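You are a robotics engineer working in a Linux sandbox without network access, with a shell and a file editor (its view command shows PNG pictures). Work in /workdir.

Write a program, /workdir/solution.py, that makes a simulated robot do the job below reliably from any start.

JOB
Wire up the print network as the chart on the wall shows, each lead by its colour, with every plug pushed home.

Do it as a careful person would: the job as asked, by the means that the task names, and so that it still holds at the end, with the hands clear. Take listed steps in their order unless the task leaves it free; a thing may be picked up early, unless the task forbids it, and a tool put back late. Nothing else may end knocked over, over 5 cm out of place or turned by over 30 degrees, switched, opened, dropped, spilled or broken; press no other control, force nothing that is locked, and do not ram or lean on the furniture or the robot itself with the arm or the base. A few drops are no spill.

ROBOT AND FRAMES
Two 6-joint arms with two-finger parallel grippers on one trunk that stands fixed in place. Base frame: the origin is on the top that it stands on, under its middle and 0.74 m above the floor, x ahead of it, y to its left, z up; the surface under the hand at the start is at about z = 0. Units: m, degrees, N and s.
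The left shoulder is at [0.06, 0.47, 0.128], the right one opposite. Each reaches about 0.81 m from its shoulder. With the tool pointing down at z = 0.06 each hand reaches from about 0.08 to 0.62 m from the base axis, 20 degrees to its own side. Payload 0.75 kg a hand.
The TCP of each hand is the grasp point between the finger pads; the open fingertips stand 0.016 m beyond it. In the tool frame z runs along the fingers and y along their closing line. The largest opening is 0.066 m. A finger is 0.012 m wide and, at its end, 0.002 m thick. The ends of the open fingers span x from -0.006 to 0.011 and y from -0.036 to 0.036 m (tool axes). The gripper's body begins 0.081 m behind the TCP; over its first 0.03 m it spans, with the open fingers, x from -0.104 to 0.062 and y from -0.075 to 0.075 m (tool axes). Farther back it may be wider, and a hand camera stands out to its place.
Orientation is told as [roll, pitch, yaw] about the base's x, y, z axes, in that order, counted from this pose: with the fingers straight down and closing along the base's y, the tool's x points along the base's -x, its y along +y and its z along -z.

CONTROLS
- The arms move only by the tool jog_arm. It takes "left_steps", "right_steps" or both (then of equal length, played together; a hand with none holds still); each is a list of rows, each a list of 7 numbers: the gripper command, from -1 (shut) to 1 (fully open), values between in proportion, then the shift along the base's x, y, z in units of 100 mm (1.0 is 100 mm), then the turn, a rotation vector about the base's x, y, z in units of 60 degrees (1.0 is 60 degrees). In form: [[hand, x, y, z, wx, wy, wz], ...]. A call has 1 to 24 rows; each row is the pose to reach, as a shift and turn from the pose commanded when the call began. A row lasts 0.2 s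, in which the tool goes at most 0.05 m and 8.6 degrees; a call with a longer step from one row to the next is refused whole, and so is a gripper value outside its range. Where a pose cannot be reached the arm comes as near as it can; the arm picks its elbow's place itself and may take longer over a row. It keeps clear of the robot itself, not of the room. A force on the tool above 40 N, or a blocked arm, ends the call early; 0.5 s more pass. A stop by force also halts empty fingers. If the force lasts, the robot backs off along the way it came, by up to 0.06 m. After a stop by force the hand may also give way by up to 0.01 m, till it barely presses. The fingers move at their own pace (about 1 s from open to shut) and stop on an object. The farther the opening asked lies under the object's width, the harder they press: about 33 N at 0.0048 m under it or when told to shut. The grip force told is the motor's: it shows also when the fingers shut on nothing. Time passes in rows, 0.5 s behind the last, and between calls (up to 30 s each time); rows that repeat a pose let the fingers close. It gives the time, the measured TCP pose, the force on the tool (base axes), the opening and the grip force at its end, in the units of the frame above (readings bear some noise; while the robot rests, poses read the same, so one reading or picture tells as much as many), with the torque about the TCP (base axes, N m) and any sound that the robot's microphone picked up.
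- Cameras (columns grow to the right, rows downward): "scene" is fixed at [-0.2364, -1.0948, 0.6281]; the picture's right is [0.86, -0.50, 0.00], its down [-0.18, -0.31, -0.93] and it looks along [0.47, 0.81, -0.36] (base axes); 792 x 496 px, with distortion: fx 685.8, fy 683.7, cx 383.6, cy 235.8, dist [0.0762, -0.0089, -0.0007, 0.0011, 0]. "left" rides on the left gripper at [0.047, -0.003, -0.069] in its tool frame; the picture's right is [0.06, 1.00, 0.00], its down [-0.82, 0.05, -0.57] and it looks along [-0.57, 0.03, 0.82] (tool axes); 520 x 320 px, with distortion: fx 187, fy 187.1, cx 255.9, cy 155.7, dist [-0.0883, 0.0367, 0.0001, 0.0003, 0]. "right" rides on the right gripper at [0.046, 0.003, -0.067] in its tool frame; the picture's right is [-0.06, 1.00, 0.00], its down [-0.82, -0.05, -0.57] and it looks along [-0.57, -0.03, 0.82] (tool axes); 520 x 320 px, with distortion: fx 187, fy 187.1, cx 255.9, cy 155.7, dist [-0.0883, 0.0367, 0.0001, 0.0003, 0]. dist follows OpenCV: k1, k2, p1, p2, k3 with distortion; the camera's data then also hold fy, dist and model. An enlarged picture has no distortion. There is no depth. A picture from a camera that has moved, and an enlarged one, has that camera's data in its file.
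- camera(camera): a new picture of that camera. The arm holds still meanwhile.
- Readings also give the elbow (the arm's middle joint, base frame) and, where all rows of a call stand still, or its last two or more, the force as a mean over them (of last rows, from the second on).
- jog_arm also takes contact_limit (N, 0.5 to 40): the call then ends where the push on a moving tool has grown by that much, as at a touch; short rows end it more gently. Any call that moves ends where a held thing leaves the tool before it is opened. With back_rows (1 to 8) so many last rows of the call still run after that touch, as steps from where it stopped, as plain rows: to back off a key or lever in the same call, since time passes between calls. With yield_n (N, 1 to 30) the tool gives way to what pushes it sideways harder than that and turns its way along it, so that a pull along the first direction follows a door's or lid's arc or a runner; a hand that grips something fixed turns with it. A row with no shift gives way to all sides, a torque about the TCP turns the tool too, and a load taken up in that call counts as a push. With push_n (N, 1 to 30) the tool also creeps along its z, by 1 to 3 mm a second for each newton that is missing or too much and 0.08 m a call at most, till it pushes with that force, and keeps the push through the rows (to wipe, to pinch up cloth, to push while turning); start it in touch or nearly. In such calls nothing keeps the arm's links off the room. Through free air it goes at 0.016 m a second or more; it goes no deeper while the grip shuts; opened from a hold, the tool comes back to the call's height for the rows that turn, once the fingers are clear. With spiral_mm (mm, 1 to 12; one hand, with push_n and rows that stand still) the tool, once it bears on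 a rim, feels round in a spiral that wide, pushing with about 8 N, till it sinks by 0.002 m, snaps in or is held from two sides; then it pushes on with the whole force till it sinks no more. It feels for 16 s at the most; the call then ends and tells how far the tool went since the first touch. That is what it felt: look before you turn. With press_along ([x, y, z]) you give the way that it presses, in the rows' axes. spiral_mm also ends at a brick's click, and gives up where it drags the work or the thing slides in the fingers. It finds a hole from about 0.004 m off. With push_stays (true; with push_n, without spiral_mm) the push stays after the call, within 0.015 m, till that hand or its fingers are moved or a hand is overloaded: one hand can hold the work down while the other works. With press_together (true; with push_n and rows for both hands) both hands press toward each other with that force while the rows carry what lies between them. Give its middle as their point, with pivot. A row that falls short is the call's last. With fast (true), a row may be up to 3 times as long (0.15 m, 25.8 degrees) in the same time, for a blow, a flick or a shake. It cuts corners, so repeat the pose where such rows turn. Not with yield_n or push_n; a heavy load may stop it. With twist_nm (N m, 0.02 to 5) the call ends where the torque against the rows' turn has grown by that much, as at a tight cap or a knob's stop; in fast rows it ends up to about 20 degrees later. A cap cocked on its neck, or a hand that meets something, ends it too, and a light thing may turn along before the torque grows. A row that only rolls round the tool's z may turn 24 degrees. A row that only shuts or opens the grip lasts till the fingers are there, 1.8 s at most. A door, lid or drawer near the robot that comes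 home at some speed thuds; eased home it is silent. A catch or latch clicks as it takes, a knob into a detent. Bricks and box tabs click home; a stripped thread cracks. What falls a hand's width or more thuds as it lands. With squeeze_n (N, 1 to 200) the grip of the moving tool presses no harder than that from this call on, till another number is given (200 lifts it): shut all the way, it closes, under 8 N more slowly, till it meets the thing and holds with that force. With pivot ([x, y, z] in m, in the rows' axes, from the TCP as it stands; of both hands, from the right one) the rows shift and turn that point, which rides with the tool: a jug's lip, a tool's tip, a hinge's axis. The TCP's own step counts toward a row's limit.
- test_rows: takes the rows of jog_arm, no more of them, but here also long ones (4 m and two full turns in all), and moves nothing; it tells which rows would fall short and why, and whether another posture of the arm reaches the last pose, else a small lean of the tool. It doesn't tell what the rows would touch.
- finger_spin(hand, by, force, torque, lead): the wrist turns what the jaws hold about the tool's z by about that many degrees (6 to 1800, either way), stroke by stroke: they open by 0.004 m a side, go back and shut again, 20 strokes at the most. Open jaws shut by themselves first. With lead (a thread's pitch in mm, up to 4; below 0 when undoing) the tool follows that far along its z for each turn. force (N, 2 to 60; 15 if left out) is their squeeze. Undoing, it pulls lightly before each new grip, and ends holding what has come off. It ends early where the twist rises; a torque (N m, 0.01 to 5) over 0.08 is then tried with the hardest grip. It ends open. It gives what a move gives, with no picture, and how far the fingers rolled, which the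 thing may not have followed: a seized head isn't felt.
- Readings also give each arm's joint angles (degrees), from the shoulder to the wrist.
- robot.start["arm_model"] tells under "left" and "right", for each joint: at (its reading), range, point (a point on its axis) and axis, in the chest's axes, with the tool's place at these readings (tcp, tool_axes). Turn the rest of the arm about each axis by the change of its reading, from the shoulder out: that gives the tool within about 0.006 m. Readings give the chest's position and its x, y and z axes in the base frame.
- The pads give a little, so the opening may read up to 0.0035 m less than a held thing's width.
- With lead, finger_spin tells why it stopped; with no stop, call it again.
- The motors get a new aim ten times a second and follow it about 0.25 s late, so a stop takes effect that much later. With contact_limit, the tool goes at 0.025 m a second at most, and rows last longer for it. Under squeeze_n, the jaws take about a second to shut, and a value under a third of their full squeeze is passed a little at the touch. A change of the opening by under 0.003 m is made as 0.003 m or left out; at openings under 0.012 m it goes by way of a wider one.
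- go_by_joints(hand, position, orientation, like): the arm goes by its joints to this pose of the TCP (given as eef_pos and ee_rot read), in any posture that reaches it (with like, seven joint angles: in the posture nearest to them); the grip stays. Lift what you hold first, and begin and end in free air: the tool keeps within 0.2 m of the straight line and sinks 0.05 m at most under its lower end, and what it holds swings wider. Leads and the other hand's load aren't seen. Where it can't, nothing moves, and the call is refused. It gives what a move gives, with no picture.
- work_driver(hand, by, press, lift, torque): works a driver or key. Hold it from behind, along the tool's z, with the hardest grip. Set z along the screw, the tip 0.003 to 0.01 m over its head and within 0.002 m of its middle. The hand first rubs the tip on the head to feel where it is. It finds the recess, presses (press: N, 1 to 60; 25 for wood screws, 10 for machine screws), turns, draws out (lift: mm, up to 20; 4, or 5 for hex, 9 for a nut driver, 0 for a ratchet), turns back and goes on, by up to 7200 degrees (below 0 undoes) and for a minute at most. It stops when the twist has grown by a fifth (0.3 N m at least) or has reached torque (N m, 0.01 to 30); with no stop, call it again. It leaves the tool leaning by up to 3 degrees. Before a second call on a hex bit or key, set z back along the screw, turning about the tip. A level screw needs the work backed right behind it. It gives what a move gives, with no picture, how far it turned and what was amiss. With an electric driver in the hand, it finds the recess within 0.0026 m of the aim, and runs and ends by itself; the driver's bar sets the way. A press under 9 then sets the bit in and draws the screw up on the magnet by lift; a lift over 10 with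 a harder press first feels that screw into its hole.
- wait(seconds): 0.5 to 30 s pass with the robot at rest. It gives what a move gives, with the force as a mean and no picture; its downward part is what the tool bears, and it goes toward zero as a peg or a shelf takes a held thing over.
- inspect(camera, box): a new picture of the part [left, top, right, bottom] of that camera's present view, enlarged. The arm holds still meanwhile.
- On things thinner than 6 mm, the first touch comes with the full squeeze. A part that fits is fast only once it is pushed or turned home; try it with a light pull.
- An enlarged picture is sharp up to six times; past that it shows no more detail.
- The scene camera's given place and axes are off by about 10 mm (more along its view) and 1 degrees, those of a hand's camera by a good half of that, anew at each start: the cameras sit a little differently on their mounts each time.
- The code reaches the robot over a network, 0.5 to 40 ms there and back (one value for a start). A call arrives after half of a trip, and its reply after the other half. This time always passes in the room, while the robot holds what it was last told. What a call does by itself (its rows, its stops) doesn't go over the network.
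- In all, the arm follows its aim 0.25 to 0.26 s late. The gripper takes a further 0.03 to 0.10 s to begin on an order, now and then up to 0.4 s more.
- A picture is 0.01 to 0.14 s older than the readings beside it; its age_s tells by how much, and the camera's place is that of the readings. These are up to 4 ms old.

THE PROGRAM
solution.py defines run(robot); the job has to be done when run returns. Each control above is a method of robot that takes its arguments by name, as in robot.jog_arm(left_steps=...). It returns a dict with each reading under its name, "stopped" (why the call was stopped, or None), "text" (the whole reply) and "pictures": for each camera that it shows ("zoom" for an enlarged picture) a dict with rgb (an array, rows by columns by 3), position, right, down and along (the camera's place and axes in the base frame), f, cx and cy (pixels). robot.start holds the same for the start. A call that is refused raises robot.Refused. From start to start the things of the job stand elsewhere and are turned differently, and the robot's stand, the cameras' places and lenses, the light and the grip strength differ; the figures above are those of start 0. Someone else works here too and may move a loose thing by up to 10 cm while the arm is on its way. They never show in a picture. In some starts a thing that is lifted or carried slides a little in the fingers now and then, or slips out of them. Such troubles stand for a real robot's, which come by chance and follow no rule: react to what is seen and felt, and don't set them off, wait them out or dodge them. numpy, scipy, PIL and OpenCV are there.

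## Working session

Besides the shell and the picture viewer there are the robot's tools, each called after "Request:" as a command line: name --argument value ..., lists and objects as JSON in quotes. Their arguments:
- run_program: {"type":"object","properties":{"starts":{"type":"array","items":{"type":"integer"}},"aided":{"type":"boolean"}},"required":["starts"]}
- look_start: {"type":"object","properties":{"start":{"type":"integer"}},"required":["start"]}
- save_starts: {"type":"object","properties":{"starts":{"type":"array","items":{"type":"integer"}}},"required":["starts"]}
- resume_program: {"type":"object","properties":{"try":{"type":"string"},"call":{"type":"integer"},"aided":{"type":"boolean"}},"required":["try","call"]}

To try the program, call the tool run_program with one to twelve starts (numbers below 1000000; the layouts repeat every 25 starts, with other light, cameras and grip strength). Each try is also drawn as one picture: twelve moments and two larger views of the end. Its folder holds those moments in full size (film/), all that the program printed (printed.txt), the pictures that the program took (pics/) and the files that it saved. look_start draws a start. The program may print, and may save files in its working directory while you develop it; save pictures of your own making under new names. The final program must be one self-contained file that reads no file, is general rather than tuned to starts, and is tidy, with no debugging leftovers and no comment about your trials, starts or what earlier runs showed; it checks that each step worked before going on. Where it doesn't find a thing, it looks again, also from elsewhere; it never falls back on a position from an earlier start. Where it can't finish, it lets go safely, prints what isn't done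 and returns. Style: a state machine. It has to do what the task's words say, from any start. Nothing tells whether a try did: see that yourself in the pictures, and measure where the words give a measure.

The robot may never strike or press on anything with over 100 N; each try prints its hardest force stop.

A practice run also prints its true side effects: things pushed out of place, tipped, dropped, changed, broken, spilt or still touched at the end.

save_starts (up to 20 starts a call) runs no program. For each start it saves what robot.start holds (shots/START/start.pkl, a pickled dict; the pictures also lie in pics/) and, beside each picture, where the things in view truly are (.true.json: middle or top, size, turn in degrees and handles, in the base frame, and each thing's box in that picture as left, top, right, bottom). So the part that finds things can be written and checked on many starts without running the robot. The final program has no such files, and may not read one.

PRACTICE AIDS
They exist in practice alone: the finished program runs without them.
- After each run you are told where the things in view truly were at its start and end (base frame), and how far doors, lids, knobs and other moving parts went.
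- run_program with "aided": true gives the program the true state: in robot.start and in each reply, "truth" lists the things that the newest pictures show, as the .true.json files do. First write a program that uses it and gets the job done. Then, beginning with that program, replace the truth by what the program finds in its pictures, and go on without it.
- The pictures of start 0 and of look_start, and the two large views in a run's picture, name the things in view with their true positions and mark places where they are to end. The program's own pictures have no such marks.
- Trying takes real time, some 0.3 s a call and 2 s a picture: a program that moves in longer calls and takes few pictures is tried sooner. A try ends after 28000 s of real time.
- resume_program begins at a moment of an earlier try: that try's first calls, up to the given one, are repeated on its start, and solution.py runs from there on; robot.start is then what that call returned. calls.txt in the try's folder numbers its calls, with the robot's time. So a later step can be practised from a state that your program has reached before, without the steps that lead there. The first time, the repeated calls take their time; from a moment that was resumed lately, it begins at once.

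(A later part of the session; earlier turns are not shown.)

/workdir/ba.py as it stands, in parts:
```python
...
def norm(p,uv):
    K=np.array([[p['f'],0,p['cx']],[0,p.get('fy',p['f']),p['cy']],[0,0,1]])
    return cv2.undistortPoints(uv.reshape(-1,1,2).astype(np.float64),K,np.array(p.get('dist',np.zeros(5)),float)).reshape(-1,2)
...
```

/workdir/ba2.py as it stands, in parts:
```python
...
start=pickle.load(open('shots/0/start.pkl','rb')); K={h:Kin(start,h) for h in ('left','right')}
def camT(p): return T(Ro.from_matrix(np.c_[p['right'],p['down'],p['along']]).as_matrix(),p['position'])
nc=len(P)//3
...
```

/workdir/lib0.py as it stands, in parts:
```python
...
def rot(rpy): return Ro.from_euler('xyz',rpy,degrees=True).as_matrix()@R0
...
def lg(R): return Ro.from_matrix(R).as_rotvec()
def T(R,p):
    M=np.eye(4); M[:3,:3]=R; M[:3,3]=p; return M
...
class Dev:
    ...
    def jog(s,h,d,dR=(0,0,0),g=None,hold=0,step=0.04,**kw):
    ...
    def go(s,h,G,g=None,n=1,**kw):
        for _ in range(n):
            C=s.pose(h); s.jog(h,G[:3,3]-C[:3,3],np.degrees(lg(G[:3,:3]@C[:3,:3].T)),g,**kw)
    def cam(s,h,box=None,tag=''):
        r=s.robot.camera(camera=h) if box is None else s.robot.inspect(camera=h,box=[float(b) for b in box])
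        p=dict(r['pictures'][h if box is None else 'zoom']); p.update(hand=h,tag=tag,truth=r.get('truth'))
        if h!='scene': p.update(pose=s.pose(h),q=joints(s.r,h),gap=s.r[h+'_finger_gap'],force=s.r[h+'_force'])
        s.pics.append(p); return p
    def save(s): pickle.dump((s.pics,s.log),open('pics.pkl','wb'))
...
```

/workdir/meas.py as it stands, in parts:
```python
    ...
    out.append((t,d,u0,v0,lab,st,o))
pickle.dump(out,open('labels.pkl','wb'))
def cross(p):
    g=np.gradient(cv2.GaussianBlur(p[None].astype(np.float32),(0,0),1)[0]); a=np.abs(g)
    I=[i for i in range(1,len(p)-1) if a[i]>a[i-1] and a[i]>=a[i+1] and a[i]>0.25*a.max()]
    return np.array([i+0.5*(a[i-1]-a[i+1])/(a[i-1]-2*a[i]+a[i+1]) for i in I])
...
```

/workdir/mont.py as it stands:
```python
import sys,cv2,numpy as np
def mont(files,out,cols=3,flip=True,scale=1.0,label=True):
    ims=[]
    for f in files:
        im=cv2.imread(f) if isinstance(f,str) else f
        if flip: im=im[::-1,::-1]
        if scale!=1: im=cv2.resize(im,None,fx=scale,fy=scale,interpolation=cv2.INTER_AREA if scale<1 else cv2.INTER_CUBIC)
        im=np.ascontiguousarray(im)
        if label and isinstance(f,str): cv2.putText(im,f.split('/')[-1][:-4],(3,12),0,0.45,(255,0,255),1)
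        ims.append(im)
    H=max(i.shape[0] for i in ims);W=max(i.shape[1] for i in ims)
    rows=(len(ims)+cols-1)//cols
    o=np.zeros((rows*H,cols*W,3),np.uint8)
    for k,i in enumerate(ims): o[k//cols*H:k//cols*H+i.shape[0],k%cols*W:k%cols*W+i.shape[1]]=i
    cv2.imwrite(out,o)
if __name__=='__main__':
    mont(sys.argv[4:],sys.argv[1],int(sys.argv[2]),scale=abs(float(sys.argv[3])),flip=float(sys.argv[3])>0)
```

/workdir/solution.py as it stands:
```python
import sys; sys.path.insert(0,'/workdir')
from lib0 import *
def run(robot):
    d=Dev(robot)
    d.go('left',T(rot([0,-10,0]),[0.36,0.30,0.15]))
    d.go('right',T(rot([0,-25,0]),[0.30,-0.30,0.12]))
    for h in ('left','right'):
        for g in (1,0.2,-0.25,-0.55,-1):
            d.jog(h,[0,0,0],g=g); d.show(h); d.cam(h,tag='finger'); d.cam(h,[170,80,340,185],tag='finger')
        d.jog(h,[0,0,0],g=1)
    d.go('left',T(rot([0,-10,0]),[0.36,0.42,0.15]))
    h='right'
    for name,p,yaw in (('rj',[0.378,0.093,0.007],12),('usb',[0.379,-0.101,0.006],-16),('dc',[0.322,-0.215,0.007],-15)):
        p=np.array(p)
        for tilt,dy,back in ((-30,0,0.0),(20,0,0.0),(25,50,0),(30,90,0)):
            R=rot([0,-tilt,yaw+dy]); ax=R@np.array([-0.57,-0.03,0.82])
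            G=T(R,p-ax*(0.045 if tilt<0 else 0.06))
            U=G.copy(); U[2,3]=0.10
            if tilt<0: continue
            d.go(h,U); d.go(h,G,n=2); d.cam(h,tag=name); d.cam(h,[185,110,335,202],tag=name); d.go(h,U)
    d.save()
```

View /workdir/v/a.png

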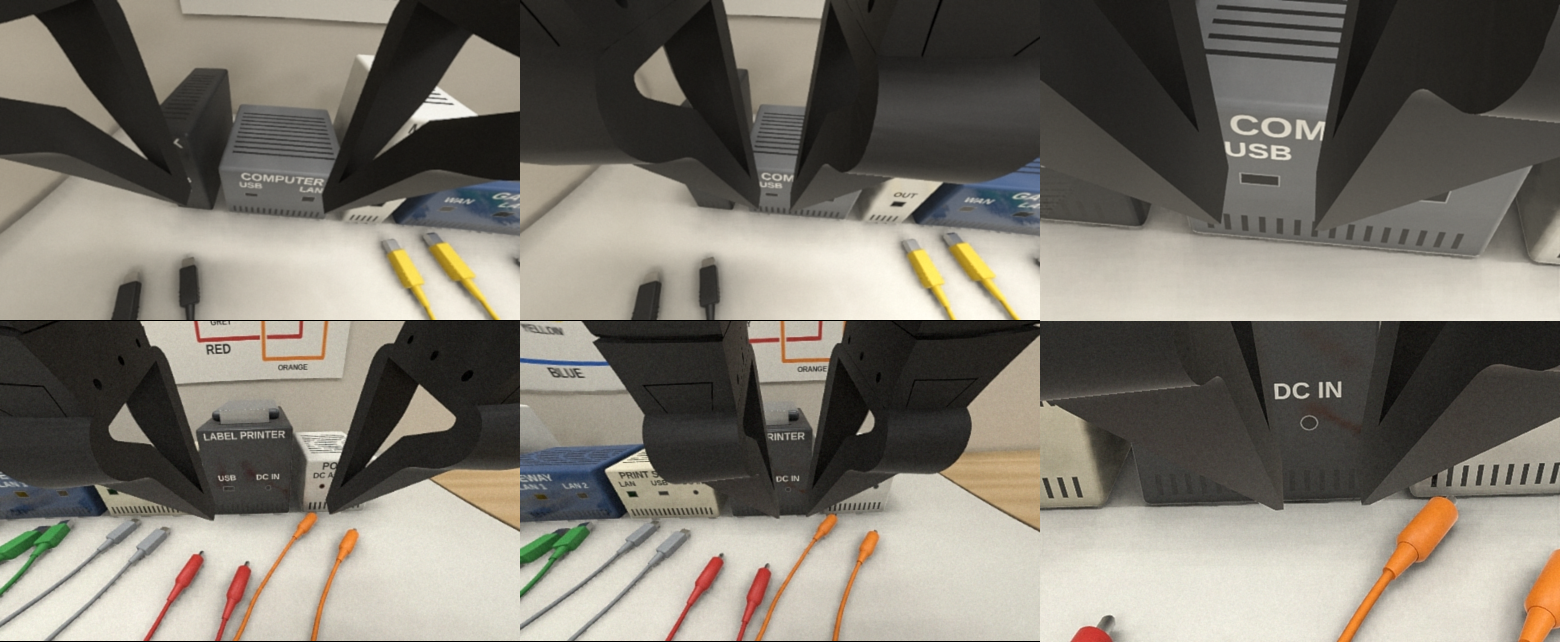

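View /workdir/v/b.png

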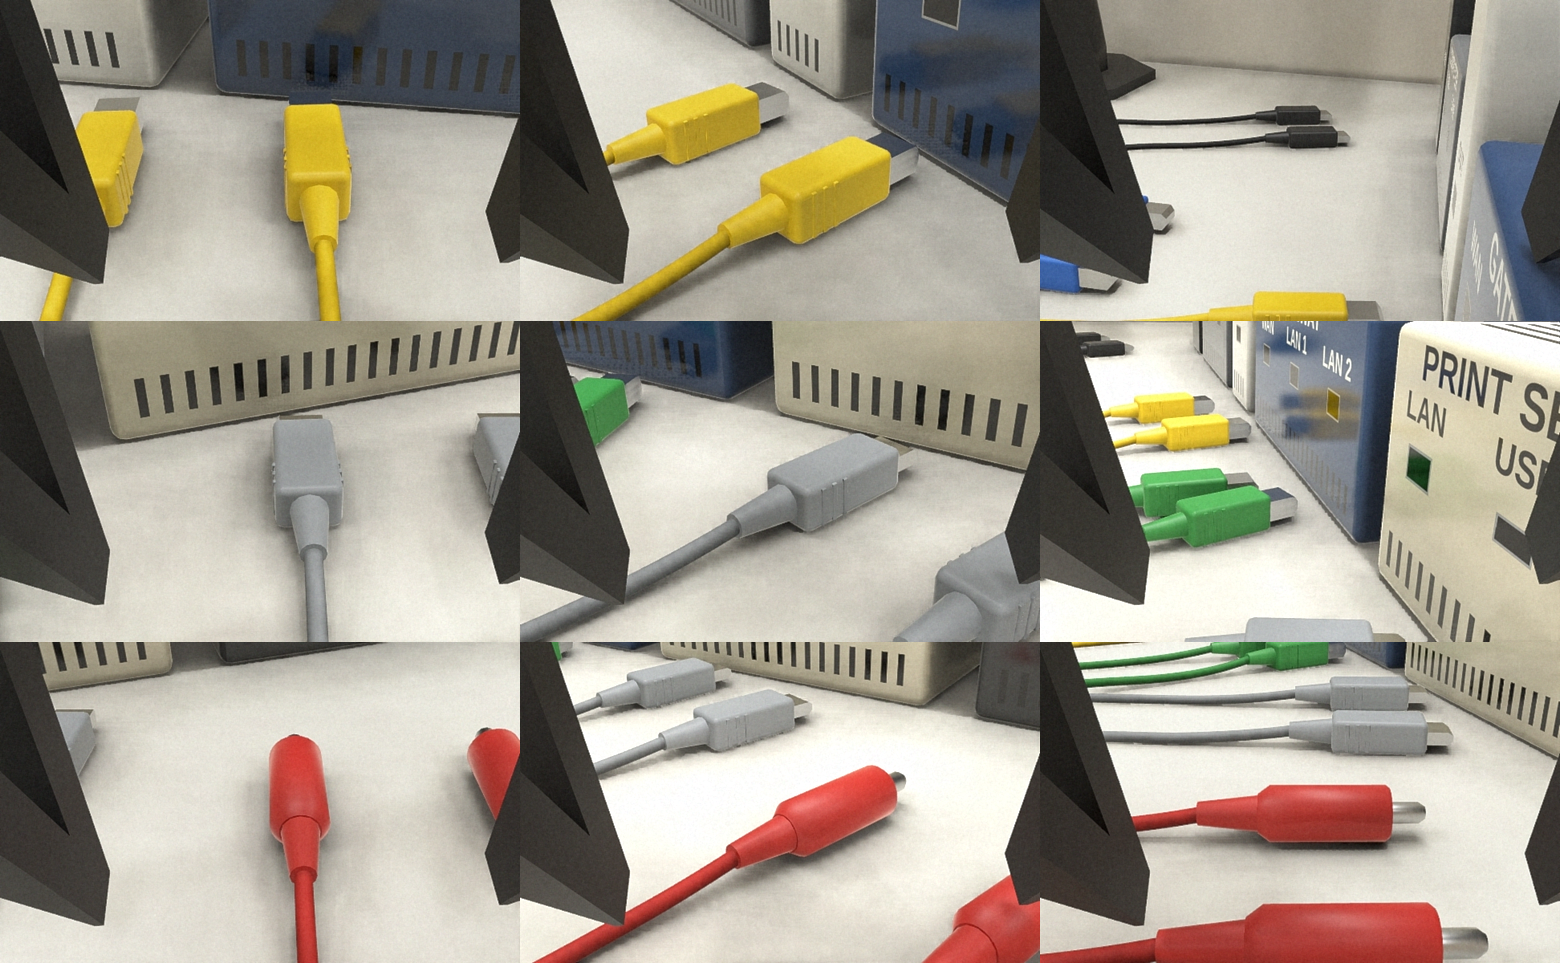

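```bash
cd /workdir; df -h . | tail -1; du -sh runs; cat > glyph.py <<'E'
import cv2,numpy as np,pickle
L=pickle.load(open('labels.pkl','rb'))
ADV=dict(A=1479,B=1479,C=1479,D=1479,E=1366,G=1593,I=569,K=1479,L=1251,M=1706,N=1479,O=1593,P=1366,R=1479,S=1366,T=1251,U=1479,V=1366,W=1933,Y=1366); ADV.update({' ':569,'1':1139,'2':1139})
Y=lambda u:420-u*0.1; Z=lambda v:135-v*0.1
scale=lambda y:np.interp(y,[-390,-270,-126,47,281,385],[0.995,0.996,0.999,1.002,1.005,1.006])
sock=[(384.66,43.87),(311.29,42.96),(250.99,43.04),(175.94,42.94),(101.06,42.64),(46.96,42.79),(-7.21,42.95),(-80.25,43.22),(-126.2,43.35),(-172.14,43.51),(-243.95,43.73),(-295.76,43.8),(-366.41,43.83),(-412.17,43.81)]
cen=[384.66,384.66,281.14,311.29,250.99,175.94,46.93,101.06,46.96,-7.21,-126.2,-80.25,-126.2,-172.14,-269.85,-243.95,-295.76,-389.29,-366.41,-412.17]
sy,sz=np.array(sock).T
G={}; inst=[]
for (t,d,u0,v0,lab,st,o),c in zip(L,cen):
    s=scale(c); z0=np.interp(-c,-sy,sz)
    prof=d[:,:].copy(); 
    # cap height from stems
    tops=[];bots=[]
    for ch,i in zip(t.replace(' ',''),o):
        if ch in 'DIKBEMPTRLNAWV1':
            m=cv2.dilate((lab==i).astype(np.uint8),np.ones((7,7)))*d; p=m.max(1); I=np.where(p>0.5)[0]
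            tops.append(I[0]-(p[I[0]]-0.5)/(p[I[0]]-p[I[0]-1])); bots.append(I[-1]+(p[I[-1]]-0.5)/(p[I[-1]]-p[I[-1]+1]))
    top,bot=np.median(tops),np.median(bots); H=(bot-top)
    row=[]
    for ch,i in zip(t.replace(' ',''),o):
        m=cv2.dilate((lab==i).astype(np.uint8),np.ones((5,5)))*np.clip((d-0.25)*2,0,1); cx=(m.sum(0)*np.arange(m.shape[1])).sum()/m.sum()
        k=H/200; A=np.array([[k,0,cx-200*k],[0,k,top-20*k]])
        mm=cv2.dilate((lab==i).astype(np.uint8),np.ones((7,7)))*d
        G.setdefault(ch,[]).append(cv2.warpAffine(mm.astype(np.float32),A,(400,240),flags=cv2.INTER_CUBIC|cv2.WARP_INVERSE_MAP))
        row.append((ch,(c-Y(u0+cx))/s))
    inst.append((t,H*0.1/s,(Z(v0+bot)-z0)/s+45,row))
    print(t,round(H*0.1/s,2),round((Z(v0+bot)-z0)/s+45,2))
# fit: centre = -total/2 + pen + off[ch]
chars=sorted(G); 
for kern in ({},):
    A=[];b=[];nm=[]
    for t,H,base,row in inst:
        Hn=7.6 if H<7.9 else (9.4 if H>9 else H)
        u=Hn/1409; pen=-sum(ADV[c] for c in t)/2; k=0
        for c in t:
            if c!=' ':
                a=np.zeros(len(chars)); a[chars.index(c)]=1; A.append(a); b.append(row[k][1]/u-pen); k+=1; nm.append((t,c))
            pen+=ADV[c]
    A=np.array(A);b=np.array(b); x=np.linalg.lstsq(A,b,rcond=None)[0]; r=A@x-b; k=0
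    for t,H,base,row in inst: print(t,np.round(-r[k:k+len(row)]).astype(int)); k+=len(row)
pickle.dump((G,inst),open('glyphs.pkl','wb'))
E
python3 glyph.py
```

```text
/dev/vda        252G  1.6G   80G   2% /
164M	runs
DISK 9.56 105.28
USB 7.62 57.54
COMPUTER 9.49 69.6
USB 7.61 57.46
LAN 7.76 57.45
OUT 7.42 57.15
GATEWAY 9.5 69.52
WAN 7.78 57.36
LAN 1 7.78 57.4
LAN 2 7.78 57.21
PRINT SERVER 9.44 69.58
LAN 7.7 57.43
USB 7.58 57.46
DC IN 7.56 57.47
LABEL PRINTER 8.1 111.29
USB 7.63 57.41
DC IN 7.65 57.42
POWER 9.44 69.57
DC A 7.56 57.45
DC B 7.54 57.45
DISK [24 48 49  0]
USB [ 6 -7 -7]
COMPUTER [-26 -15   0  21  26  22  19  46]
USB [ -5 -21 -20]
LAN [-16 -14  38]
OUT [ 27 -10 -70]
GATEWAY [  0 201  67  63  47 -41   0]
WAN [-12 -74 -27]
LAN 1 [-36 -35  12   0]
LAN 2 [ 3  0 22  0]
PRINT SERVER [ -9  -9 -18   1  -1  12   2  29   0 -36  -5]
LAN [-30 -26  19]
USB [-10 -18 -20]
DC IN [-29 -17  -7 -16]
LABEL PRINTER [ 50  20  37  23  29  -3 -23 -17 -33 -18 -48 -43]
USB [ -7 -15 -14]
DC IN [-26 -10  -6 -15]
POWER [ -8 -11 -35 -24   5]
DC A [ 41  51 -32]
DC B [-10   1  23]
```

```bash
cd /workdir; cat > glyph2.py <<'E'
import cv2,numpy as np,pickle
from scipy.optimize import least_squares
G,inst=pickle.load(open('glyphs.pkl','rb'))
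ADV=dict(A=1479,B=1479,C=1479,D=1479,E=1366,G=1593,I=569,K=1479,L=1251,M=1706,N=1479,O=1593,P=1366,R=1479,S=1366,T=1251,U=1479,V=1366,W=1933,Y=1366); ADV.update({' ':569,'1':1139,'2':1139})
chars=sorted(G); KP=['AT','WA','AY',' A','L ','RV']
def lay(t,x):
    k=dict(zip(KP,x[len(chars):])); pen=0; o=[]
    for i,c in enumerate(t):
        if c!=' ': o.append(pen+x[chars.index(c)])
        pen+=ADV[c]+k.get(t[i:i+2],0)
    return np.array(o)-pen/2
def f(x):
    r=[]
    for t,H,b,row in inst:
        h=x[-3] if H<7.9 else (x[-2] if H>9 else x[-1])
        r.append(lay(t,x)*h/1409-[a for _,a in row])
    return np.concatenate(r)
x0=np.r_[[ADV[c]/2 for c in chars],np.zeros(len(KP)),7.6,9.5,8.1]
s=least_squares(lambda x:np.r_[f(x),(x-x0)[:len(chars)]/5000],x0); x=s.x
print(dict(zip(KP,x[len(chars):].round())),x[-3:],f(x).std(),np.abs(f(x)).max())
out={}
vis=np.zeros((480,2200),np.uint8)
for n,c in enumerate(chars):
    m=np.mean(G[c],0); m=cv2.GaussianBlur(m,(0,0),0.7); m=m+1.0*(m-cv2.GaussianBlur(m,(0,0),5))
    cs,_=cv2.findContours((m>0.5).astype(np.uint8),cv2.RETR_CCOMP,cv2.CHAIN_APPROX_NONE); polys=[]
    for k in cs:
        if cv2.contourArea(k)<300: continue
        k=k[:,0].astype(float); idx=[np.where((k==p).all(1))[0][0] for p in cv2.approxPolyDP(k.astype(np.int32),3.6,True)[:,0]]
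        p=k[idx]
        # move each side to the mean of its contour points
        lines=[]
        for a,b in zip(idx,np.roll(idx,-1)):
            seg=k[np.arange(a,b+1 if b>a else b+1+len(k))%len(k)]
            if len(seg)>24: seg=seg[6:-6]
            d=k[b]-k[a]
            if len(seg)>20: d=np.linalg.svd(seg-seg.mean(0))[2][0]*np.sign(np.linalg.svd(seg-seg.mean(0))[2][0]@d)
            nn=np.array([-d[1],d[0]])/np.linalg.norm(d); lines.append((nn,seg.mean(0)@nn+0.5))
        q=[]
        for i in range(len(p)):
            (n1,d1),(n2,d2)=lines[i-1],lines[i]; q.append(np.linalg.lstsq(np.vstack([n1,n2,0.1*np.eye(2)]),np.r_[d1,d2,0.1*p[i]],rcond=None)[0])
        q=np.array(q); P=np.c_[(q[:,0]-200)/2+x[n]/14.09,(220-q[:,1])/2].round().astype(int); polys.append(P)
    out[c]=polys
    cv2.fillPoly(vis,[np.c_[p[:,0]*1.5+n%11*200,200-p[:,1]*1.5+n//11*240].astype(np.int32) for p in polys],255)
    print(f'    "{c}": ({ADV[c]/14.09:.0f}, "'+' | '.join(' '.join(f'{a},{b}' for a,b in p) for p in polys)+'"),')
cv2.imwrite('v/a.png',cv2.resize(vis,None,fx=0.5,fy=0.5,interpolation=cv2.INTER_AREA))
E
python3 glyph2.py > glyphs.txt; head -4 glyphs.txt; wc glyphs.txt
```

```text
{'AT': np.float64(-152.0), 'WA': np.float64(-111.0), 'AY': np.float64(-203.0), ' A': np.float64(-79.0), 'L ': np.float64(-41.0), 'RV': np.float64(-40.0)} [7.63015966 9.45032924 8.07360941] 0.09734593104819365 0.35914624262805006
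    "1": (81, "36,100 12,85 10,73 15,70 31,81 35,80 35,18 34,16 11,16 10,3 12,1 77,1 79,3 78,16 57,16 55,18 55,98 52,100"),
    "2": (81, "18,98 8,84 6,76 8,74 25,72 32,84 44,86 52,80 53,70 48,62 12,28 5,15 5,1 75,1 74,18 26,18 68,55 73,70 71,87 63,97 50,102 32,102"),
    "A": (105, "38,100 1,0 23,0 31,24 69,24 78,0 98,0 98,2 63,100 | 50,83 64,43 63,41 36,41"),
  23  485 3097 glyphs.txt
```

View /workdir/v/a.png

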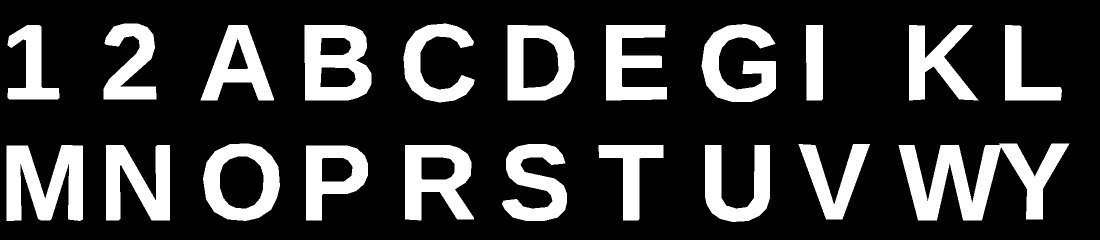

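```bash
cd /workdir; mkdir -p src; python3 - <<'E'
g=open('glyphs.txt').read().split('\n')[1:]
import textwrap
lines=[]
for l in g:
    if not l.strip(): continue
    c=l.strip()[1]; adv=l.split('(')[1].split(',')[0]; s=l.split('"')[3]
    w=textwrap.wrap(s,82)
    if len(w)==1: lines.append(f'    "{c}": ({adv}, "{s}"),')
    else:
        pad=' '*len(f'    "{c}": ({adv}, ')
        lines.append(f'    "{c}": ({adv}, "{w[0]} "'+''.join(f'\n{pad}"{x}{" " if i<len(w)-2 else ""}"' for i,x in enumerate(w[1:]))+'),')
open('src/20_font.py','w').write('''# The lettering on the devices: advance and outlines of each letter, for a height of 100.
GLYPHS = {
    " ": (40, ""),
'''+'\n'.join(lines)+'''
}
KERNING = {"AT": -11, "WA": -8, "AY": -14, " A": -6, "L ": -3, "RV": -3}
''')
E
cat > src/10_geom.py <<'E'
from dataclasses import dataclass, field

import cv2
import numpy as np
from scipy.spatial.transform import Rotation

MM = 0.001
DEG = np.pi / 180
HANDS = ("left", "right")


# ---------------------------------------------------------------------------------------------
# Geometry
# ---------------------------------------------------------------------------------------------

def turn(vector):
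    return Rotation.from_rotvec(vector).as_matrix()


def frame(axes=np.eye(3), origin=(0, 0, 0)):
    pose = np.eye(4)
    pose[:3, :3], pose[:3, 3] = axes, origin
    return pose


def inverse(pose):
    return frame(pose[:3, :3].T, -pose[:3, :3].T @ pose[:3, 3])


def apply(pose, points):
    return np.asarray(points) @ pose[:3, :3].T + pose[:3, 3]


def moved(pose, step):
    """The pose shifted by step[:3] and turned about its own origin by step[3:], in outer axes."""
    return frame(turn(step[3:]) @ pose[:3, :3], pose[:3, 3] + step[:3])


def shifted(pose, shift):
    return frame(pose[:3, :3], pose[:3, 3] + shift)


def between(start, end):
    """The step for which moved(start, step) is end."""
    rotation = Rotation.from_matrix(end[:3, :3] @ start[:3, :3].T)
    return np.r_[end[:3, 3] - start[:3, 3], rotation.as_rotvec()]


def unit(vectors):
    return vectors / (np.linalg.norm(vectors, axis=-1, keepdims=True) + 1e-12)


def tool_axes(roll_pitch_yaw):
    return Rotation.from_euler("xyz", roll_pitch_yaw, degrees=True).as_matrix() * [-1, 1, -1]


def spread(shift, angle):
    """A 6 x 6 covariance from standard deviations in mm and degrees (one value or three each)."""
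    return np.diag(np.r_[np.ones(3) * shift * MM, np.ones(3) * angle * DEG] ** 2)


def in_axes(covariance, axes):
    both = np.kron(np.eye(2), axes)
    return both @ covariance @ both.T


class Picture:
    """An undistorted picture of a hand camera, with the camera's pose as the robot reads it."""

    def __init__(self, data):
        self.rgb = np.asarray(data["rgb"], np.float32)
        self.grey = self.rgb.mean(axis=2)
        self.size = np.array(self.grey.shape[::-1])
        self.f = float(data["f"])
        self.centre = np.array([data["cx"], data["cy"]], float)
        axes = Rotation.from_matrix(np.column_stack([data["right"], data["down"], data["along"]]))
        self.read_pose = frame(axes.as_matrix(), data["position"])

    def project(self, points):
        """Pixels of points given in the camera's frame."""
        return points[..., :2] / np.maximum(points[..., 2:], 1e-4) * self.f + self.centre

    def contains(self, pixels, margin=3):
        return np.all((pixels >= margin) & (pixels <= self.size - 1 - margin), axis=-1)

    def on_plane(self, image, to_camera, origin, along_columns, along_rows, size):
        """The image as it lies on a plane, and a mask of the part of the plane that is in view."""
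        axes = to_camera[:3, :3]
        columns = np.column_stack([axes @ along_columns, axes @ along_rows, apply(to_camera, origin)])
        lens = np.array([[self.f, 0, self.centre[0]], [0, self.f, self.centre[1]], [0, 0, 1]])
        flags = cv2.INTER_LINEAR | cv2.WARP_INVERSE_MAP
        flat = cv2.warpPerspective(image, lens @ columns, size, flags=flags,
                                   borderMode=cv2.BORDER_REPLICATE)
        seen = cv2.warpPerspective(np.ones_like(self.grey), lens @ columns, size, flags=flags) > 0.99
        depth = columns[2] @ np.stack([*np.meshgrid(*map(np.arange, size)), np.ones(size[::-1])], 1)
        return flat, seen & (depth > 0)


def sample(image, pixels):
    pixels = pixels.astype(np.float32)
    return cv2.remap(image, pixels[..., 0], pixels[..., 1], cv2.INTER_LINEAR,
                     borderMode=cv2.BORDER_REPLICATE)


def blurred(image, sigma):
    return cv2.GaussianBlur(image, (0, 0), sigma)


def best_offsets(response, window):
    """For each row of edge responses: the offset of the peak from the middle, and its height."""
    reach = response.shape[1] // 2
    inner = response[:, 1:-1]
    peaks = np.where((inner >= response[:, :-2]) & (inner > response[:, 2:]), inner, 0)
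    offsets = np.arange(1 - reach, reach)
    index = np.argmax(peaks * np.exp(-0.5 * (offsets / np.reshape(window, (-1, 1))) ** 2), axis=1)
    rows = np.arange(len(response))
    low, top, high = (response[rows, index + k] for k in range(3))
    fraction = np.clip(0.5 * (low - high) / np.minimum(low - 2 * top + high, -1e-6), -0.5, 0.5)
    return offsets[index] + fraction, peaks[rows, index]


def edge_step(picture, pose, points, normals, offsets, weights, prior, prior_covariance, scale):
    """One robust update of an object's pose in the camera's frame from matched edge points.

    The points (camera frame) were seen `offsets` pixels along their image normals. Returns the new
    pose, what the edges alone tell about it (information matrix), and each point's final weight.
    """
    depth = points[:, 2:]
    gradient = np.c_[normals, -np.sum(normals * points[:, :2], axis=1) / depth[:, 0]]
    gradient *= picture.f / depth
    jacobian = np.c_[gradient, np.cross(points - pose[:3, 3], gradient)]
    stiffness = np.linalg.inv(prior_covariance)
    pull = stiffness @ between(pose, prior)
    step = np.zeros(6)
    for width in (4 * scale, 2 * scale, scale, scale):
        fit = np.clip(1 - ((offsets - jacobian @ step) / width) ** 2, 0, 1) ** 2
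        weighted = jacobian.T * (weights * fit)
        information = weighted @ jacobian
        step = np.linalg.solve(information + stiffness, weighted @ offsets + pull)
    return moved(pose, step), information, fit * (weights > 0)
E
cat > src/30_row.py <<'E'


# ---------------------------------------------------------------------------------------------
# The row of devices. Its frame: x into the fronts, y to the left, z up from the table.
# ---------------------------------------------------------------------------------------------

@dataclass(frozen=True)
class Device:
    name: str
    middle: float       # mm to the right of the gateway's middle
    width: float
    height: float
    ink: int            # 1 for light lettering, -1 for dark
    vents_show: bool
    title_size: float
    sockets: tuple      # label, kind, mm to the right of the device's middle


DEVICES = (
    Device("DISK", -337, 46, 120, 1, False, 9.45, (("USB", "usb", 0),)),
    Device("COMPUTER", -234, 120, 84, 1, True, 9.45, (("USB", "usb", -30), ("LAN", "lan", 30))),
    Device("MODEM", -129, 50, 150, -1, True, 0, (("OUT", "lan", 0),)),
    Device("GATEWAY", 0, 168, 84, 1, True, 9.45,
           (("WAN", "lan", -54), ("LAN 1", "lan", 0), ("LAN 2", "lan", 54))),
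    Device("PRINT SERVER", 173, 138, 84, -1, True, 9.45,
           (("LAN", "lan", -46), ("USB", "usb", 0), ("DC IN", "dc", 46))),
    Device("LABEL PRINTER", 317, 110, 125, 1, False, 8.07,
           (("USB", "usb", -26), ("DC IN", "dc", 26))),
    Device("POWER", 437, 90, 84, -1, True, 9.45, (("DC A", "dc", -23), ("DC B", "dc", 23))),
)
SOCKET_HEIGHT = 45
SOCKET_MOUTH = {"usb": (13.2, 5.65), "lan": (13.0, 9.05), "dc": (6.55, 6.55)}
SOCKET_RIM = 0.72


@dataclass(frozen=True)
class Socket:
    name: str
    kind: str
    y: float

    @property
    def pose(self):
        return frame(origin=(0, self.y, SOCKET_HEIGHT * MM))


SOCKETS = tuple(Socket(f"{device.name} {label}", kind, -(device.middle + offset) * MM)
                for device in DEVICES for label, kind, offset in device.sockets)


def rectangle(x, y, width, height):
    return np.array([[-1, -1], [1, -1], [1, 1], [-1, 1]]) * [width / 2, height / 2] + [x, y]


def circle(x, y, diameter, corners=16):
    angles = np.arange(corners) * 2 * np.pi / corners
    return np.c_[np.cos(angles), np.sin(angles)] * diameter / 2 + [x, y]


def lettering(text, middle, baseline, size):
    """The text's letters, each a list of outlines: the outer one first, then its holes."""
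    letters, pen = [], 0
    for index, letter in enumerate(text):
        advance, outlines = GLYPHS[letter]
        if outlines:
            letters.append([np.array([corner.split(",") for corner in outline.split()], float)
                            + [pen, 0] for outline in outlines.split("|")])
        pen += advance + KERNING.get(text[index:index + 2], 0)
    return [[(outline - [pen / 2, 0]) * size / 100 + [middle, baseline] for outline in letter]
            for letter in letters]


def front_marks():
    """All that is printed on the fronts, as (outlines, 1 if light or -1 if dark)."""
    for device in DEVICES:
        if device.title_size:
            baseline = device.height - 5 - device.title_size - 0.4 * (device.height > 100)
            for letter in lettering(device.name, device.middle, baseline, device.title_size):
                yield letter, device.ink
        for label, kind, offset in device.sockets:
            x = device.middle + offset
            for letter in lettering(label, x, SOCKET_HEIGHT + 12.4, 7.63):
                yield letter, device.ink
            mouth, rim = (circle(x, SOCKET_HEIGHT, size[0]) if kind == "dc"
                          else rectangle(x, SOCKET_HEIGHT, *size)
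                          for size in np.add(SOCKET_MOUTH[kind], [[0], [2 * SOCKET_RIM]]))
            yield ([rim, mouth], 1) if device.ink > 0 else ([(rim + 3 * mouth) / 4], -1)
        if device.vents_show:
            for x in np.arange(8, device.width - 8, 7) - device.width / 2:
                yield [rectangle(device.middle + x + 1.27, 13.2, 2.55, 12.1)], -1


class Fronts:
    """Finds the row of devices in a picture by what is printed on their fronts."""

    LEFT, TOP, WIDTH, HEIGHT = -520, 180, 1160, 230     # extent of the drawing, mm

    def __init__(self):
        points, brighter = [], []
        drawing = np.zeros((self.HEIGHT * 4, self.WIDTH * 4), np.float32)
        for outlines, tone in front_marks():
            pixels = [((outline - [self.LEFT, self.TOP]) * [4, -4] + 1.5) * 16 for outline in outlines]
            cv2.fillPoly(drawing, [np.int32(p) for p in pixels], tone, shift=4)
            for index, outline in enumerate(outlines):
                sense = np.sign(cv2.contourArea(outline.astype(np.float32), oriented=True))
                for a, b in zip(outline, np.roll(outline, -1, axis=0)):
                    count = int(np.linalg.norm(b - a) / 0.9)
                    inward = unit(np.array([a[1] - b[1], b[0] - a[0]])) * sense * (-1 if index else 1)
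                    points += [a + (b - a) * (k + 1) / (count + 1) for k in range(count)]
                    brighter += [inward * tone] * count
        in_row = np.array([[0, -1, 0], [0, 0, 1]])
        self.points, self.brighter = np.array(points) @ in_row * MM, np.array(brighter) @ in_row
        drawing = cv2.resize(drawing, (self.WIDTH, self.HEIGHT), interpolation=cv2.INTER_AREA)
        self.drawing = blurred(drawing, 1.0) - blurred(drawing, 3.0)

    def search(self, picture, camera, depths, yaws, rolls, reach):
        """Poses of the camera in the row's frame, near the guess, under which the fronts match best."""
        flat_size, results = (260, 140), []
        smooth = blurred(picture.grey, 0.4 * picture.f * MM / abs(camera[0, 3]))
        for depth in depths:
            for yaw in yaws:
                for roll in rolls:
                    guess = moved(camera, np.array([depth, 0, 0, roll, 0, yaw]))
                    left = int(np.clip(-guess[1, 3] / MM - 130, self.LEFT + 130, 250))
                    flat, seen = picture.on_plane(smooth, inverse(guess), [0, -left * MM, 135 * MM],
                                                  [0, -MM, 0], [0, 0, -MM], flat_size)
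                    detail = blurred(flat, 0.9) - blurred(flat, 3.0)
                    detail *= cv2.erode(np.uint8(seen), np.ones((5, 5)))
                    detail /= np.sqrt(blurred(detail ** 2, 5.0) + 9)
                    x, y = left - self.LEFT, self.TOP - 135
                    part = self.drawing[y - reach[1]:y + flat_size[1] + reach[1],
                                        x - reach[0]:x + flat_size[0] + reach[0]]
                    score = cv2.matchTemplate(part, detail, cv2.TM_CCORR)
                    _, best, _, (column, row) = cv2.minMaxLoc(score)
                    shift = np.array([0, reach[0] - column, reach[1] - row]) * MM
                    results.append((best / (np.linalg.norm(detail) + 1), shifted(guess, shift)))
        return [pose for _, pose in sorted(results, key=lambda result: -result[0])]

    def fit(self, picture, camera, prior, covariance, hidden=None, reaches=(1.6, 1.0, 0.6, 0.4, 0.4)):
        """Refines the camera's pose in the row's frame. Returns it, the information that the picture
        gives about it, and the points of the fronts that matched."""
        smooth = blurred(picture.grey, 0.8)
        slopes = np.dstack([cv2.Sobel(smooth, cv2.CV_32F, *axis, scale=1 / 8) for axis in ((1, 0), (0, 1))])
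        information, matched = np.zeros((6, 6)), np.zeros((0, 3))
        for reach in reaches:
            to_camera = inverse(camera)
            points = apply(to_camera, self.points)
            pixels = picture.project(points)
            shown = picture.contains(pixels) & (points[:, 2] > 0.02)
            if hidden is not None and shown.any():
                shown[shown] = sample(hidden, pixels[shown][None])[0] < 0.5
            if shown.sum() < 12:
                return camera, np.zeros((6, 6)), np.zeros((0, 3))
            points, pixels = points[shown], pixels[shown]
            along = np.cross([1, 0, 0], self.brighter[shown]) @ to_camera[:3, :3].T
            tangents = unit(picture.project(points + along * MM) - pixels)
            across = picture.project(points + self.brighter[shown] @ to_camera[:3, :3].T * MM) - pixels
            normals = tangents[:, ::-1] * [1, -1]
            normals *= np.sign(np.sum(normals * across, axis=1))[:, None]
            per_mm = picture.f * MM / np.median(points[:, 2])
            steps = np.arange(-int(reach * per_mm) - 2, int(reach * per_mm) + 3)
            slope = sample(slopes, pixels[:, None] + steps[:, None] * normals[:, None])
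            response = np.einsum("nsk,nk->ns", slope, normals) \
                - 0.7 * np.abs(np.einsum("nsk,nk->ns", slope, tangents))
            offsets, strength = best_offsets(response, reach * per_mm + 1)
            noise = max(0.6, 0.2 * per_mm)
            weights = np.clip(strength / 3 - 0.5, 0, 1) / (1.5 * noise) ** 2
            # The fit moves the fronts about the camera; the camera moves the opposite way.
            axes = camera[:3, :3]
            nudge, information, fit = edge_step(
                picture, np.eye(4), points, normals, offsets, weights,
                inverse(inverse(camera) @ prior), in_axes(covariance, axes.T),
                max(reach * per_mm, 1.6 * noise))
            camera, information = camera @ inverse(nudge), in_axes(information, axes)
            matched = self.points[shown][(fit > 0.4) & (strength > 3)]
        return camera, information, matched
E
cat > build.py <<'E'
import glob,sys
def core(): return ''.join(open(f).read() for f in sorted(glob.glob('/workdir/src/*.py')))
if __name__=='__main__':
    s=core(); open('/workdir/core.py','w').write(s)
    if len(sys.argv)>1:
        open('/workdir/solution.py','w').write(s if sys.argv[1]=='final' else s+'\n\n'+''.join(open(a).read() for a in sys.argv[1:]))
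E
python3 build.py; cat > t1.py <<'E'
from core import *
import pickle,time
np.set_printoptions(precision=2,suppress=True,linewidth=160)
F=Fronts(); print(len(F.points))
P,L=pickle.load(open('runs/005_start0/pics.pkl','rb'))
R,t,X0=pickle.load(open('ba2.pkl','rb'))
row=frame(origin=[X0,0.0469,-0.002])
from mont import mont
ims=[]
for i in range(1,len(P),3):
    p=Picture(P[i]); cam=inverse(row)@p.read_pose
    t0=time.time()
    c=F.search(p,cam,np.arange(-0.016,0.017,0.004),[0],np.array([-3,0,3])*DEG,(25,25))[0]; t1=time.time()
    c,I,m=F.fit(p,c,cam,spread(15,4),reaches=(2.5,2,1.6,1,.6,.4,.4))
    ref=inverse(row)@frame(R[i//3],t[i//3]); d=between(ref,c)
    if i%6==1: print(i//3,len(m),d[:3]*1e3,d[3:]/DEG,np.sqrt(np.diag(np.linalg.inv(I+np.linalg.inv(spread(15,4)))))*np.r_[[1e3]*3,[1/DEG]*3],round(t1-t0,2),round(time.time()-t1,2))
    if i//3 in (4,10,14,21,26,36):
        im=cv2.resize(P[i]['rgb'][:,:,::-1],None,fx=1,fy=1)
        for q in p.project(apply(inverse(c),F.points)): 
            if p.contains(q): im[int(q[1]+.5),int(q[0]+.5)]=(0,0,255)
        for q in p.project(apply(inverse(c),m)): im[int(q[1]+.5),int(q[0]+.5)]=(0,255,0)
        ims.append(im)
mont(ims,'v/a.png')
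E
python3 t1.py
```

```text
6647
0 1170 [ 0.46 -0.25  0.38] [0.16 0.21 0.14] [0.12 0.14 0.14 0.03 0.07 0.06] 0.07 0.01
2 514 [ 0.87 -0.49  1.77] [0.17 0.59 0.08] [0.23 0.28 0.46 0.06 0.24 0.12] 0.06 0.01
4 918 [ 0.62 -0.47  0.28] [0.2  0.17 0.09] [0.15 0.2  0.18 0.04 0.09 0.08] 0.06 0.01
6 341 [-0.68 -0.36 -0.99] [ 0.26 -0.7   0.05] [0.56 0.59 1.03 0.08 0.52 0.28] 0.07 0.01
8 499 [ 0.83 -1.3   0.55] [0.24 0.25 0.32] [0.18 0.25 0.22 0.05 0.11 0.09] 0.07 0.01
10 202 [-1.62 -0.11 -2.25] [ 0.26 -1.34 -0.11] [0.96 0.88 1.49 0.12 0.75 0.42] 0.06 0.01
12 698 [ 0.81 -0.03  0.37] [ 0.22  0.46 -0.03] [0.13 0.2  0.16 0.04 0.08 0.07] 0.06 0.01
14 427 [ 1.53 -0.84  1.51] [0.12 0.76 0.33] [0.36 0.42 0.47 0.07 0.24 0.2 ] 0.06 0.01
16 978 [ 1.32 -0.35  0.4 ] [0.13 0.51 0.04] [0.14 0.16 0.16 0.03 0.09 0.07] 0.06 0.01
18 356 [ 0.19 -0.59 -0.49] [ 0.17 -0.22  0.11] [0.55 0.62 0.88 0.09 0.46 0.28] 0.06 0.01
20 397 [ 0.67 -0.07 -1.09] [-0.2   0.1  -0.11] [0.28 0.44 0.35 0.1  0.19 0.16] 0.06 0.01
22 20 [ 0.35 12.79  4.24] [  0.39  -4.07 -13.14] [1.59 2.63 1.06 0.26 0.43 1.29] 0.06 0.01
24 584 [-1.26 -0.99 -1.09] [ 0.03 -0.32 -0.04] [0.39 0.31 0.29 0.04 0.14 0.13] 0.06 0.01
26 370 [-1.23 -0.65 -1.87] [ 0.   -0.48 -0.09] [0.42 0.74 0.82 0.08 0.34 0.27] 0.06 0.01
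28 814 [-1.09 -0.31 -0.97] [-0.06 -0.27 -0.12] [0.21 0.2  0.22 0.03 0.11 0.07] 0.06 0.01
30 184 [-0.49  1.12 -1.29] [-0.14 -0.22 -0.55] [0.47 1.37 1.37 0.12 0.54 0.48] 0.06 0.01
32 279 [-0.87 -0.56 -1.35] [ 0.11 -0.35 -0.01] [0.52 0.3  0.61 0.06 0.28 0.11] 0.06 0.01
34 119 [-1.01  2.78 -4.71] [-0.16 -1.56 -1.12] [1.23 2.7  3.66 0.26 1.5  1.  ] 0.06 0.01
36 450 [-0.2  -0.75 -0.48] [ 0.26 -0.    0.12] [0.3  0.37 0.42 0.06 0.17 0.13] 0.06 0.01
38 256 [-0.73 -1.41 -1.8 ] [ 0.29 -0.56  0.46] [0.53 0.94 1.34 0.09 0.54 0.34] 0.06 0.01
40 1160 [-0.77 -0.25 -0.9 ] [ 0.22 -0.28 -0.02] [0.17 0.15 0.16 0.02 0.08 0.05] 0.06 0.01
42 487 [-0.49 -0.23 -0.68] [ 0.18 -0.17  0.06] [0.31 0.47 0.65 0.07 0.27 0.16] 0.06 0.01
44 1128 [-0.51 -0.21 -0.65] [ 0.2  -0.23  0.02] [0.18 0.1  0.16 0.02 0.08 0.03] 0.06 0.01
46 372 [ 0.05 -0.21  0.21] [0.16 0.11 0.08] [0.35 0.57 0.7  0.07 0.29 0.2 ] 0.06 0.01
48 926 [ 0.72 -0.12  0.72] [0.12 0.32 0.04] [0.2  0.12 0.19 0.03 0.09 0.04] 0.06 0.01
50 591 [0.34 0.52 0.2 ] [ 0.13  0.08 -0.24] [0.27 0.44 0.56 0.05 0.23 0.16] 0.06 0.01
```

View /workdir/v/a.png

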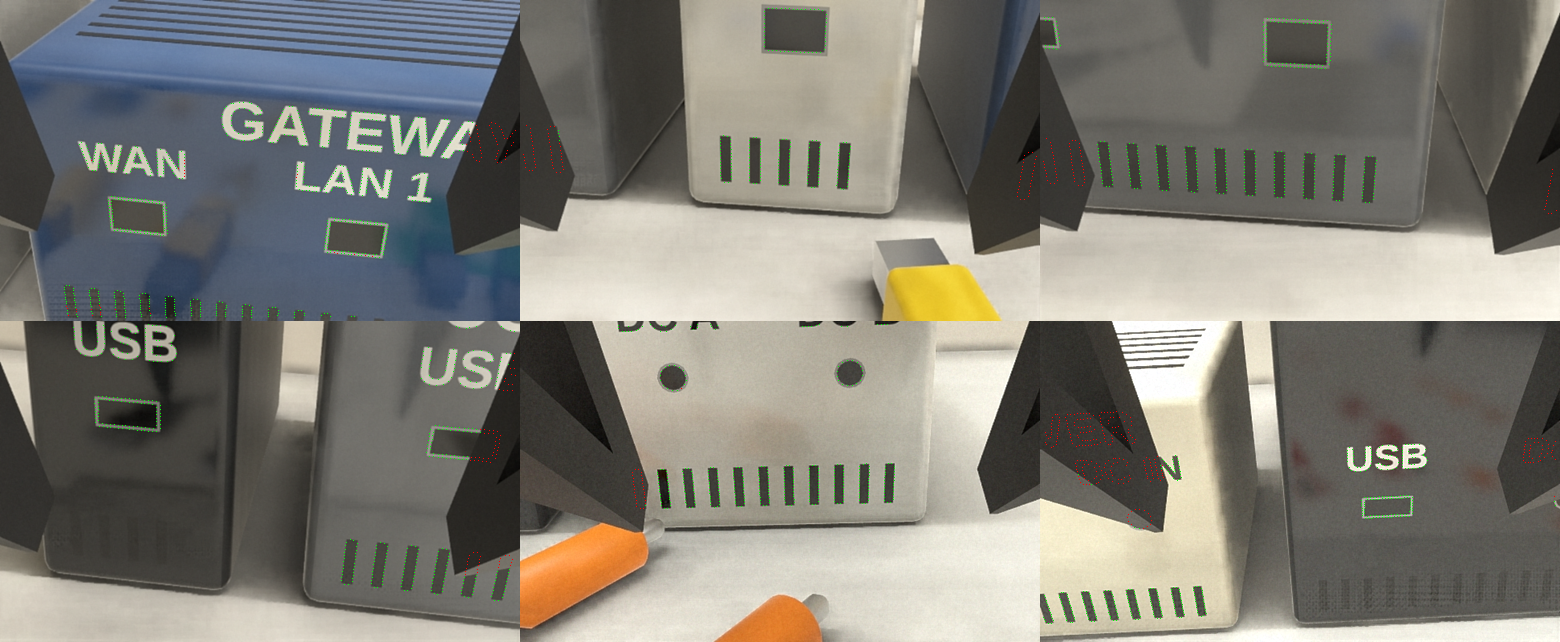

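```bash
cd /workdir; cat > solution.py <<'E'
import sys; sys.path.insert(0,'/workdir')
from lib0 import *
def run(robot):
    d=Dev(robot)
    for h,s in (('left',1),('right',-1)):
        d.go(h,T(rot([0,10,0]),[0.30,0.22*s,0.17]))
        for g in (1,-0.1,-0.55):
            d.jog(h,[0,0,0],g=g,hold=1); d.cam(h,[130,60,390,220],tag='finger')
        d.go(h,T(rot([0,-25,0]),[0.33,0.15*s,0.17]),g=1); d.cam(h,[130,40,390,200],tag='far')
        d.go(h,T(rot([0,-10,0]),[0.33,0.35*s,0.17]))
    import cv2
    # rough distance of the row from the far view
    import core
    F=core.Fronts(); p=core.Picture(d.pics[-1]); cam=core.inverse(core.frame(origin=[0.48,0.05,0]))@p.read_pose
    c=F.search(p,cam,np.arange(-0.11,0.09,0.01),[0],np.array([-4,0,4])*core.DEG,(120,25))[0]
    c,I,m=F.fit(p,c,c,core.spread(15,4),reaches=(4,3,2.5,2,1.6,1,.6,.4,.4)); row=p.read_pose@core.inverse(c); print(len(m),row[:3,3],np.degrees(lg(row[:3,:3])))
    X=row[0,3]; assert len(m)>300 and 0.38<X<0.6
    for h,ys in (('left',(0.36,0.28,0.16,0.04,-0.06)),('right',(-0.40,-0.27,-0.14,-0.02,0.08))):
        for y in ys:
            for x,z,t,yaw in ((X-0.10,0.09,25,20*np.sign(y+0.01)),(X-0.10,0.06,15,-10*np.sign(y+0.01)),(X-0.06,0.06,30,0)):
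                d.go(h,T(rot([0,-t,yaw]),[x,y,z])); d.cam(h,[150,75,370,210],tag='near')
        d.go(h,T(rot([0,-10,0]),[0.36,0.35*np.sign(ys[0]),0.15]))
    d.save()
E
```

```text
(no output)
```

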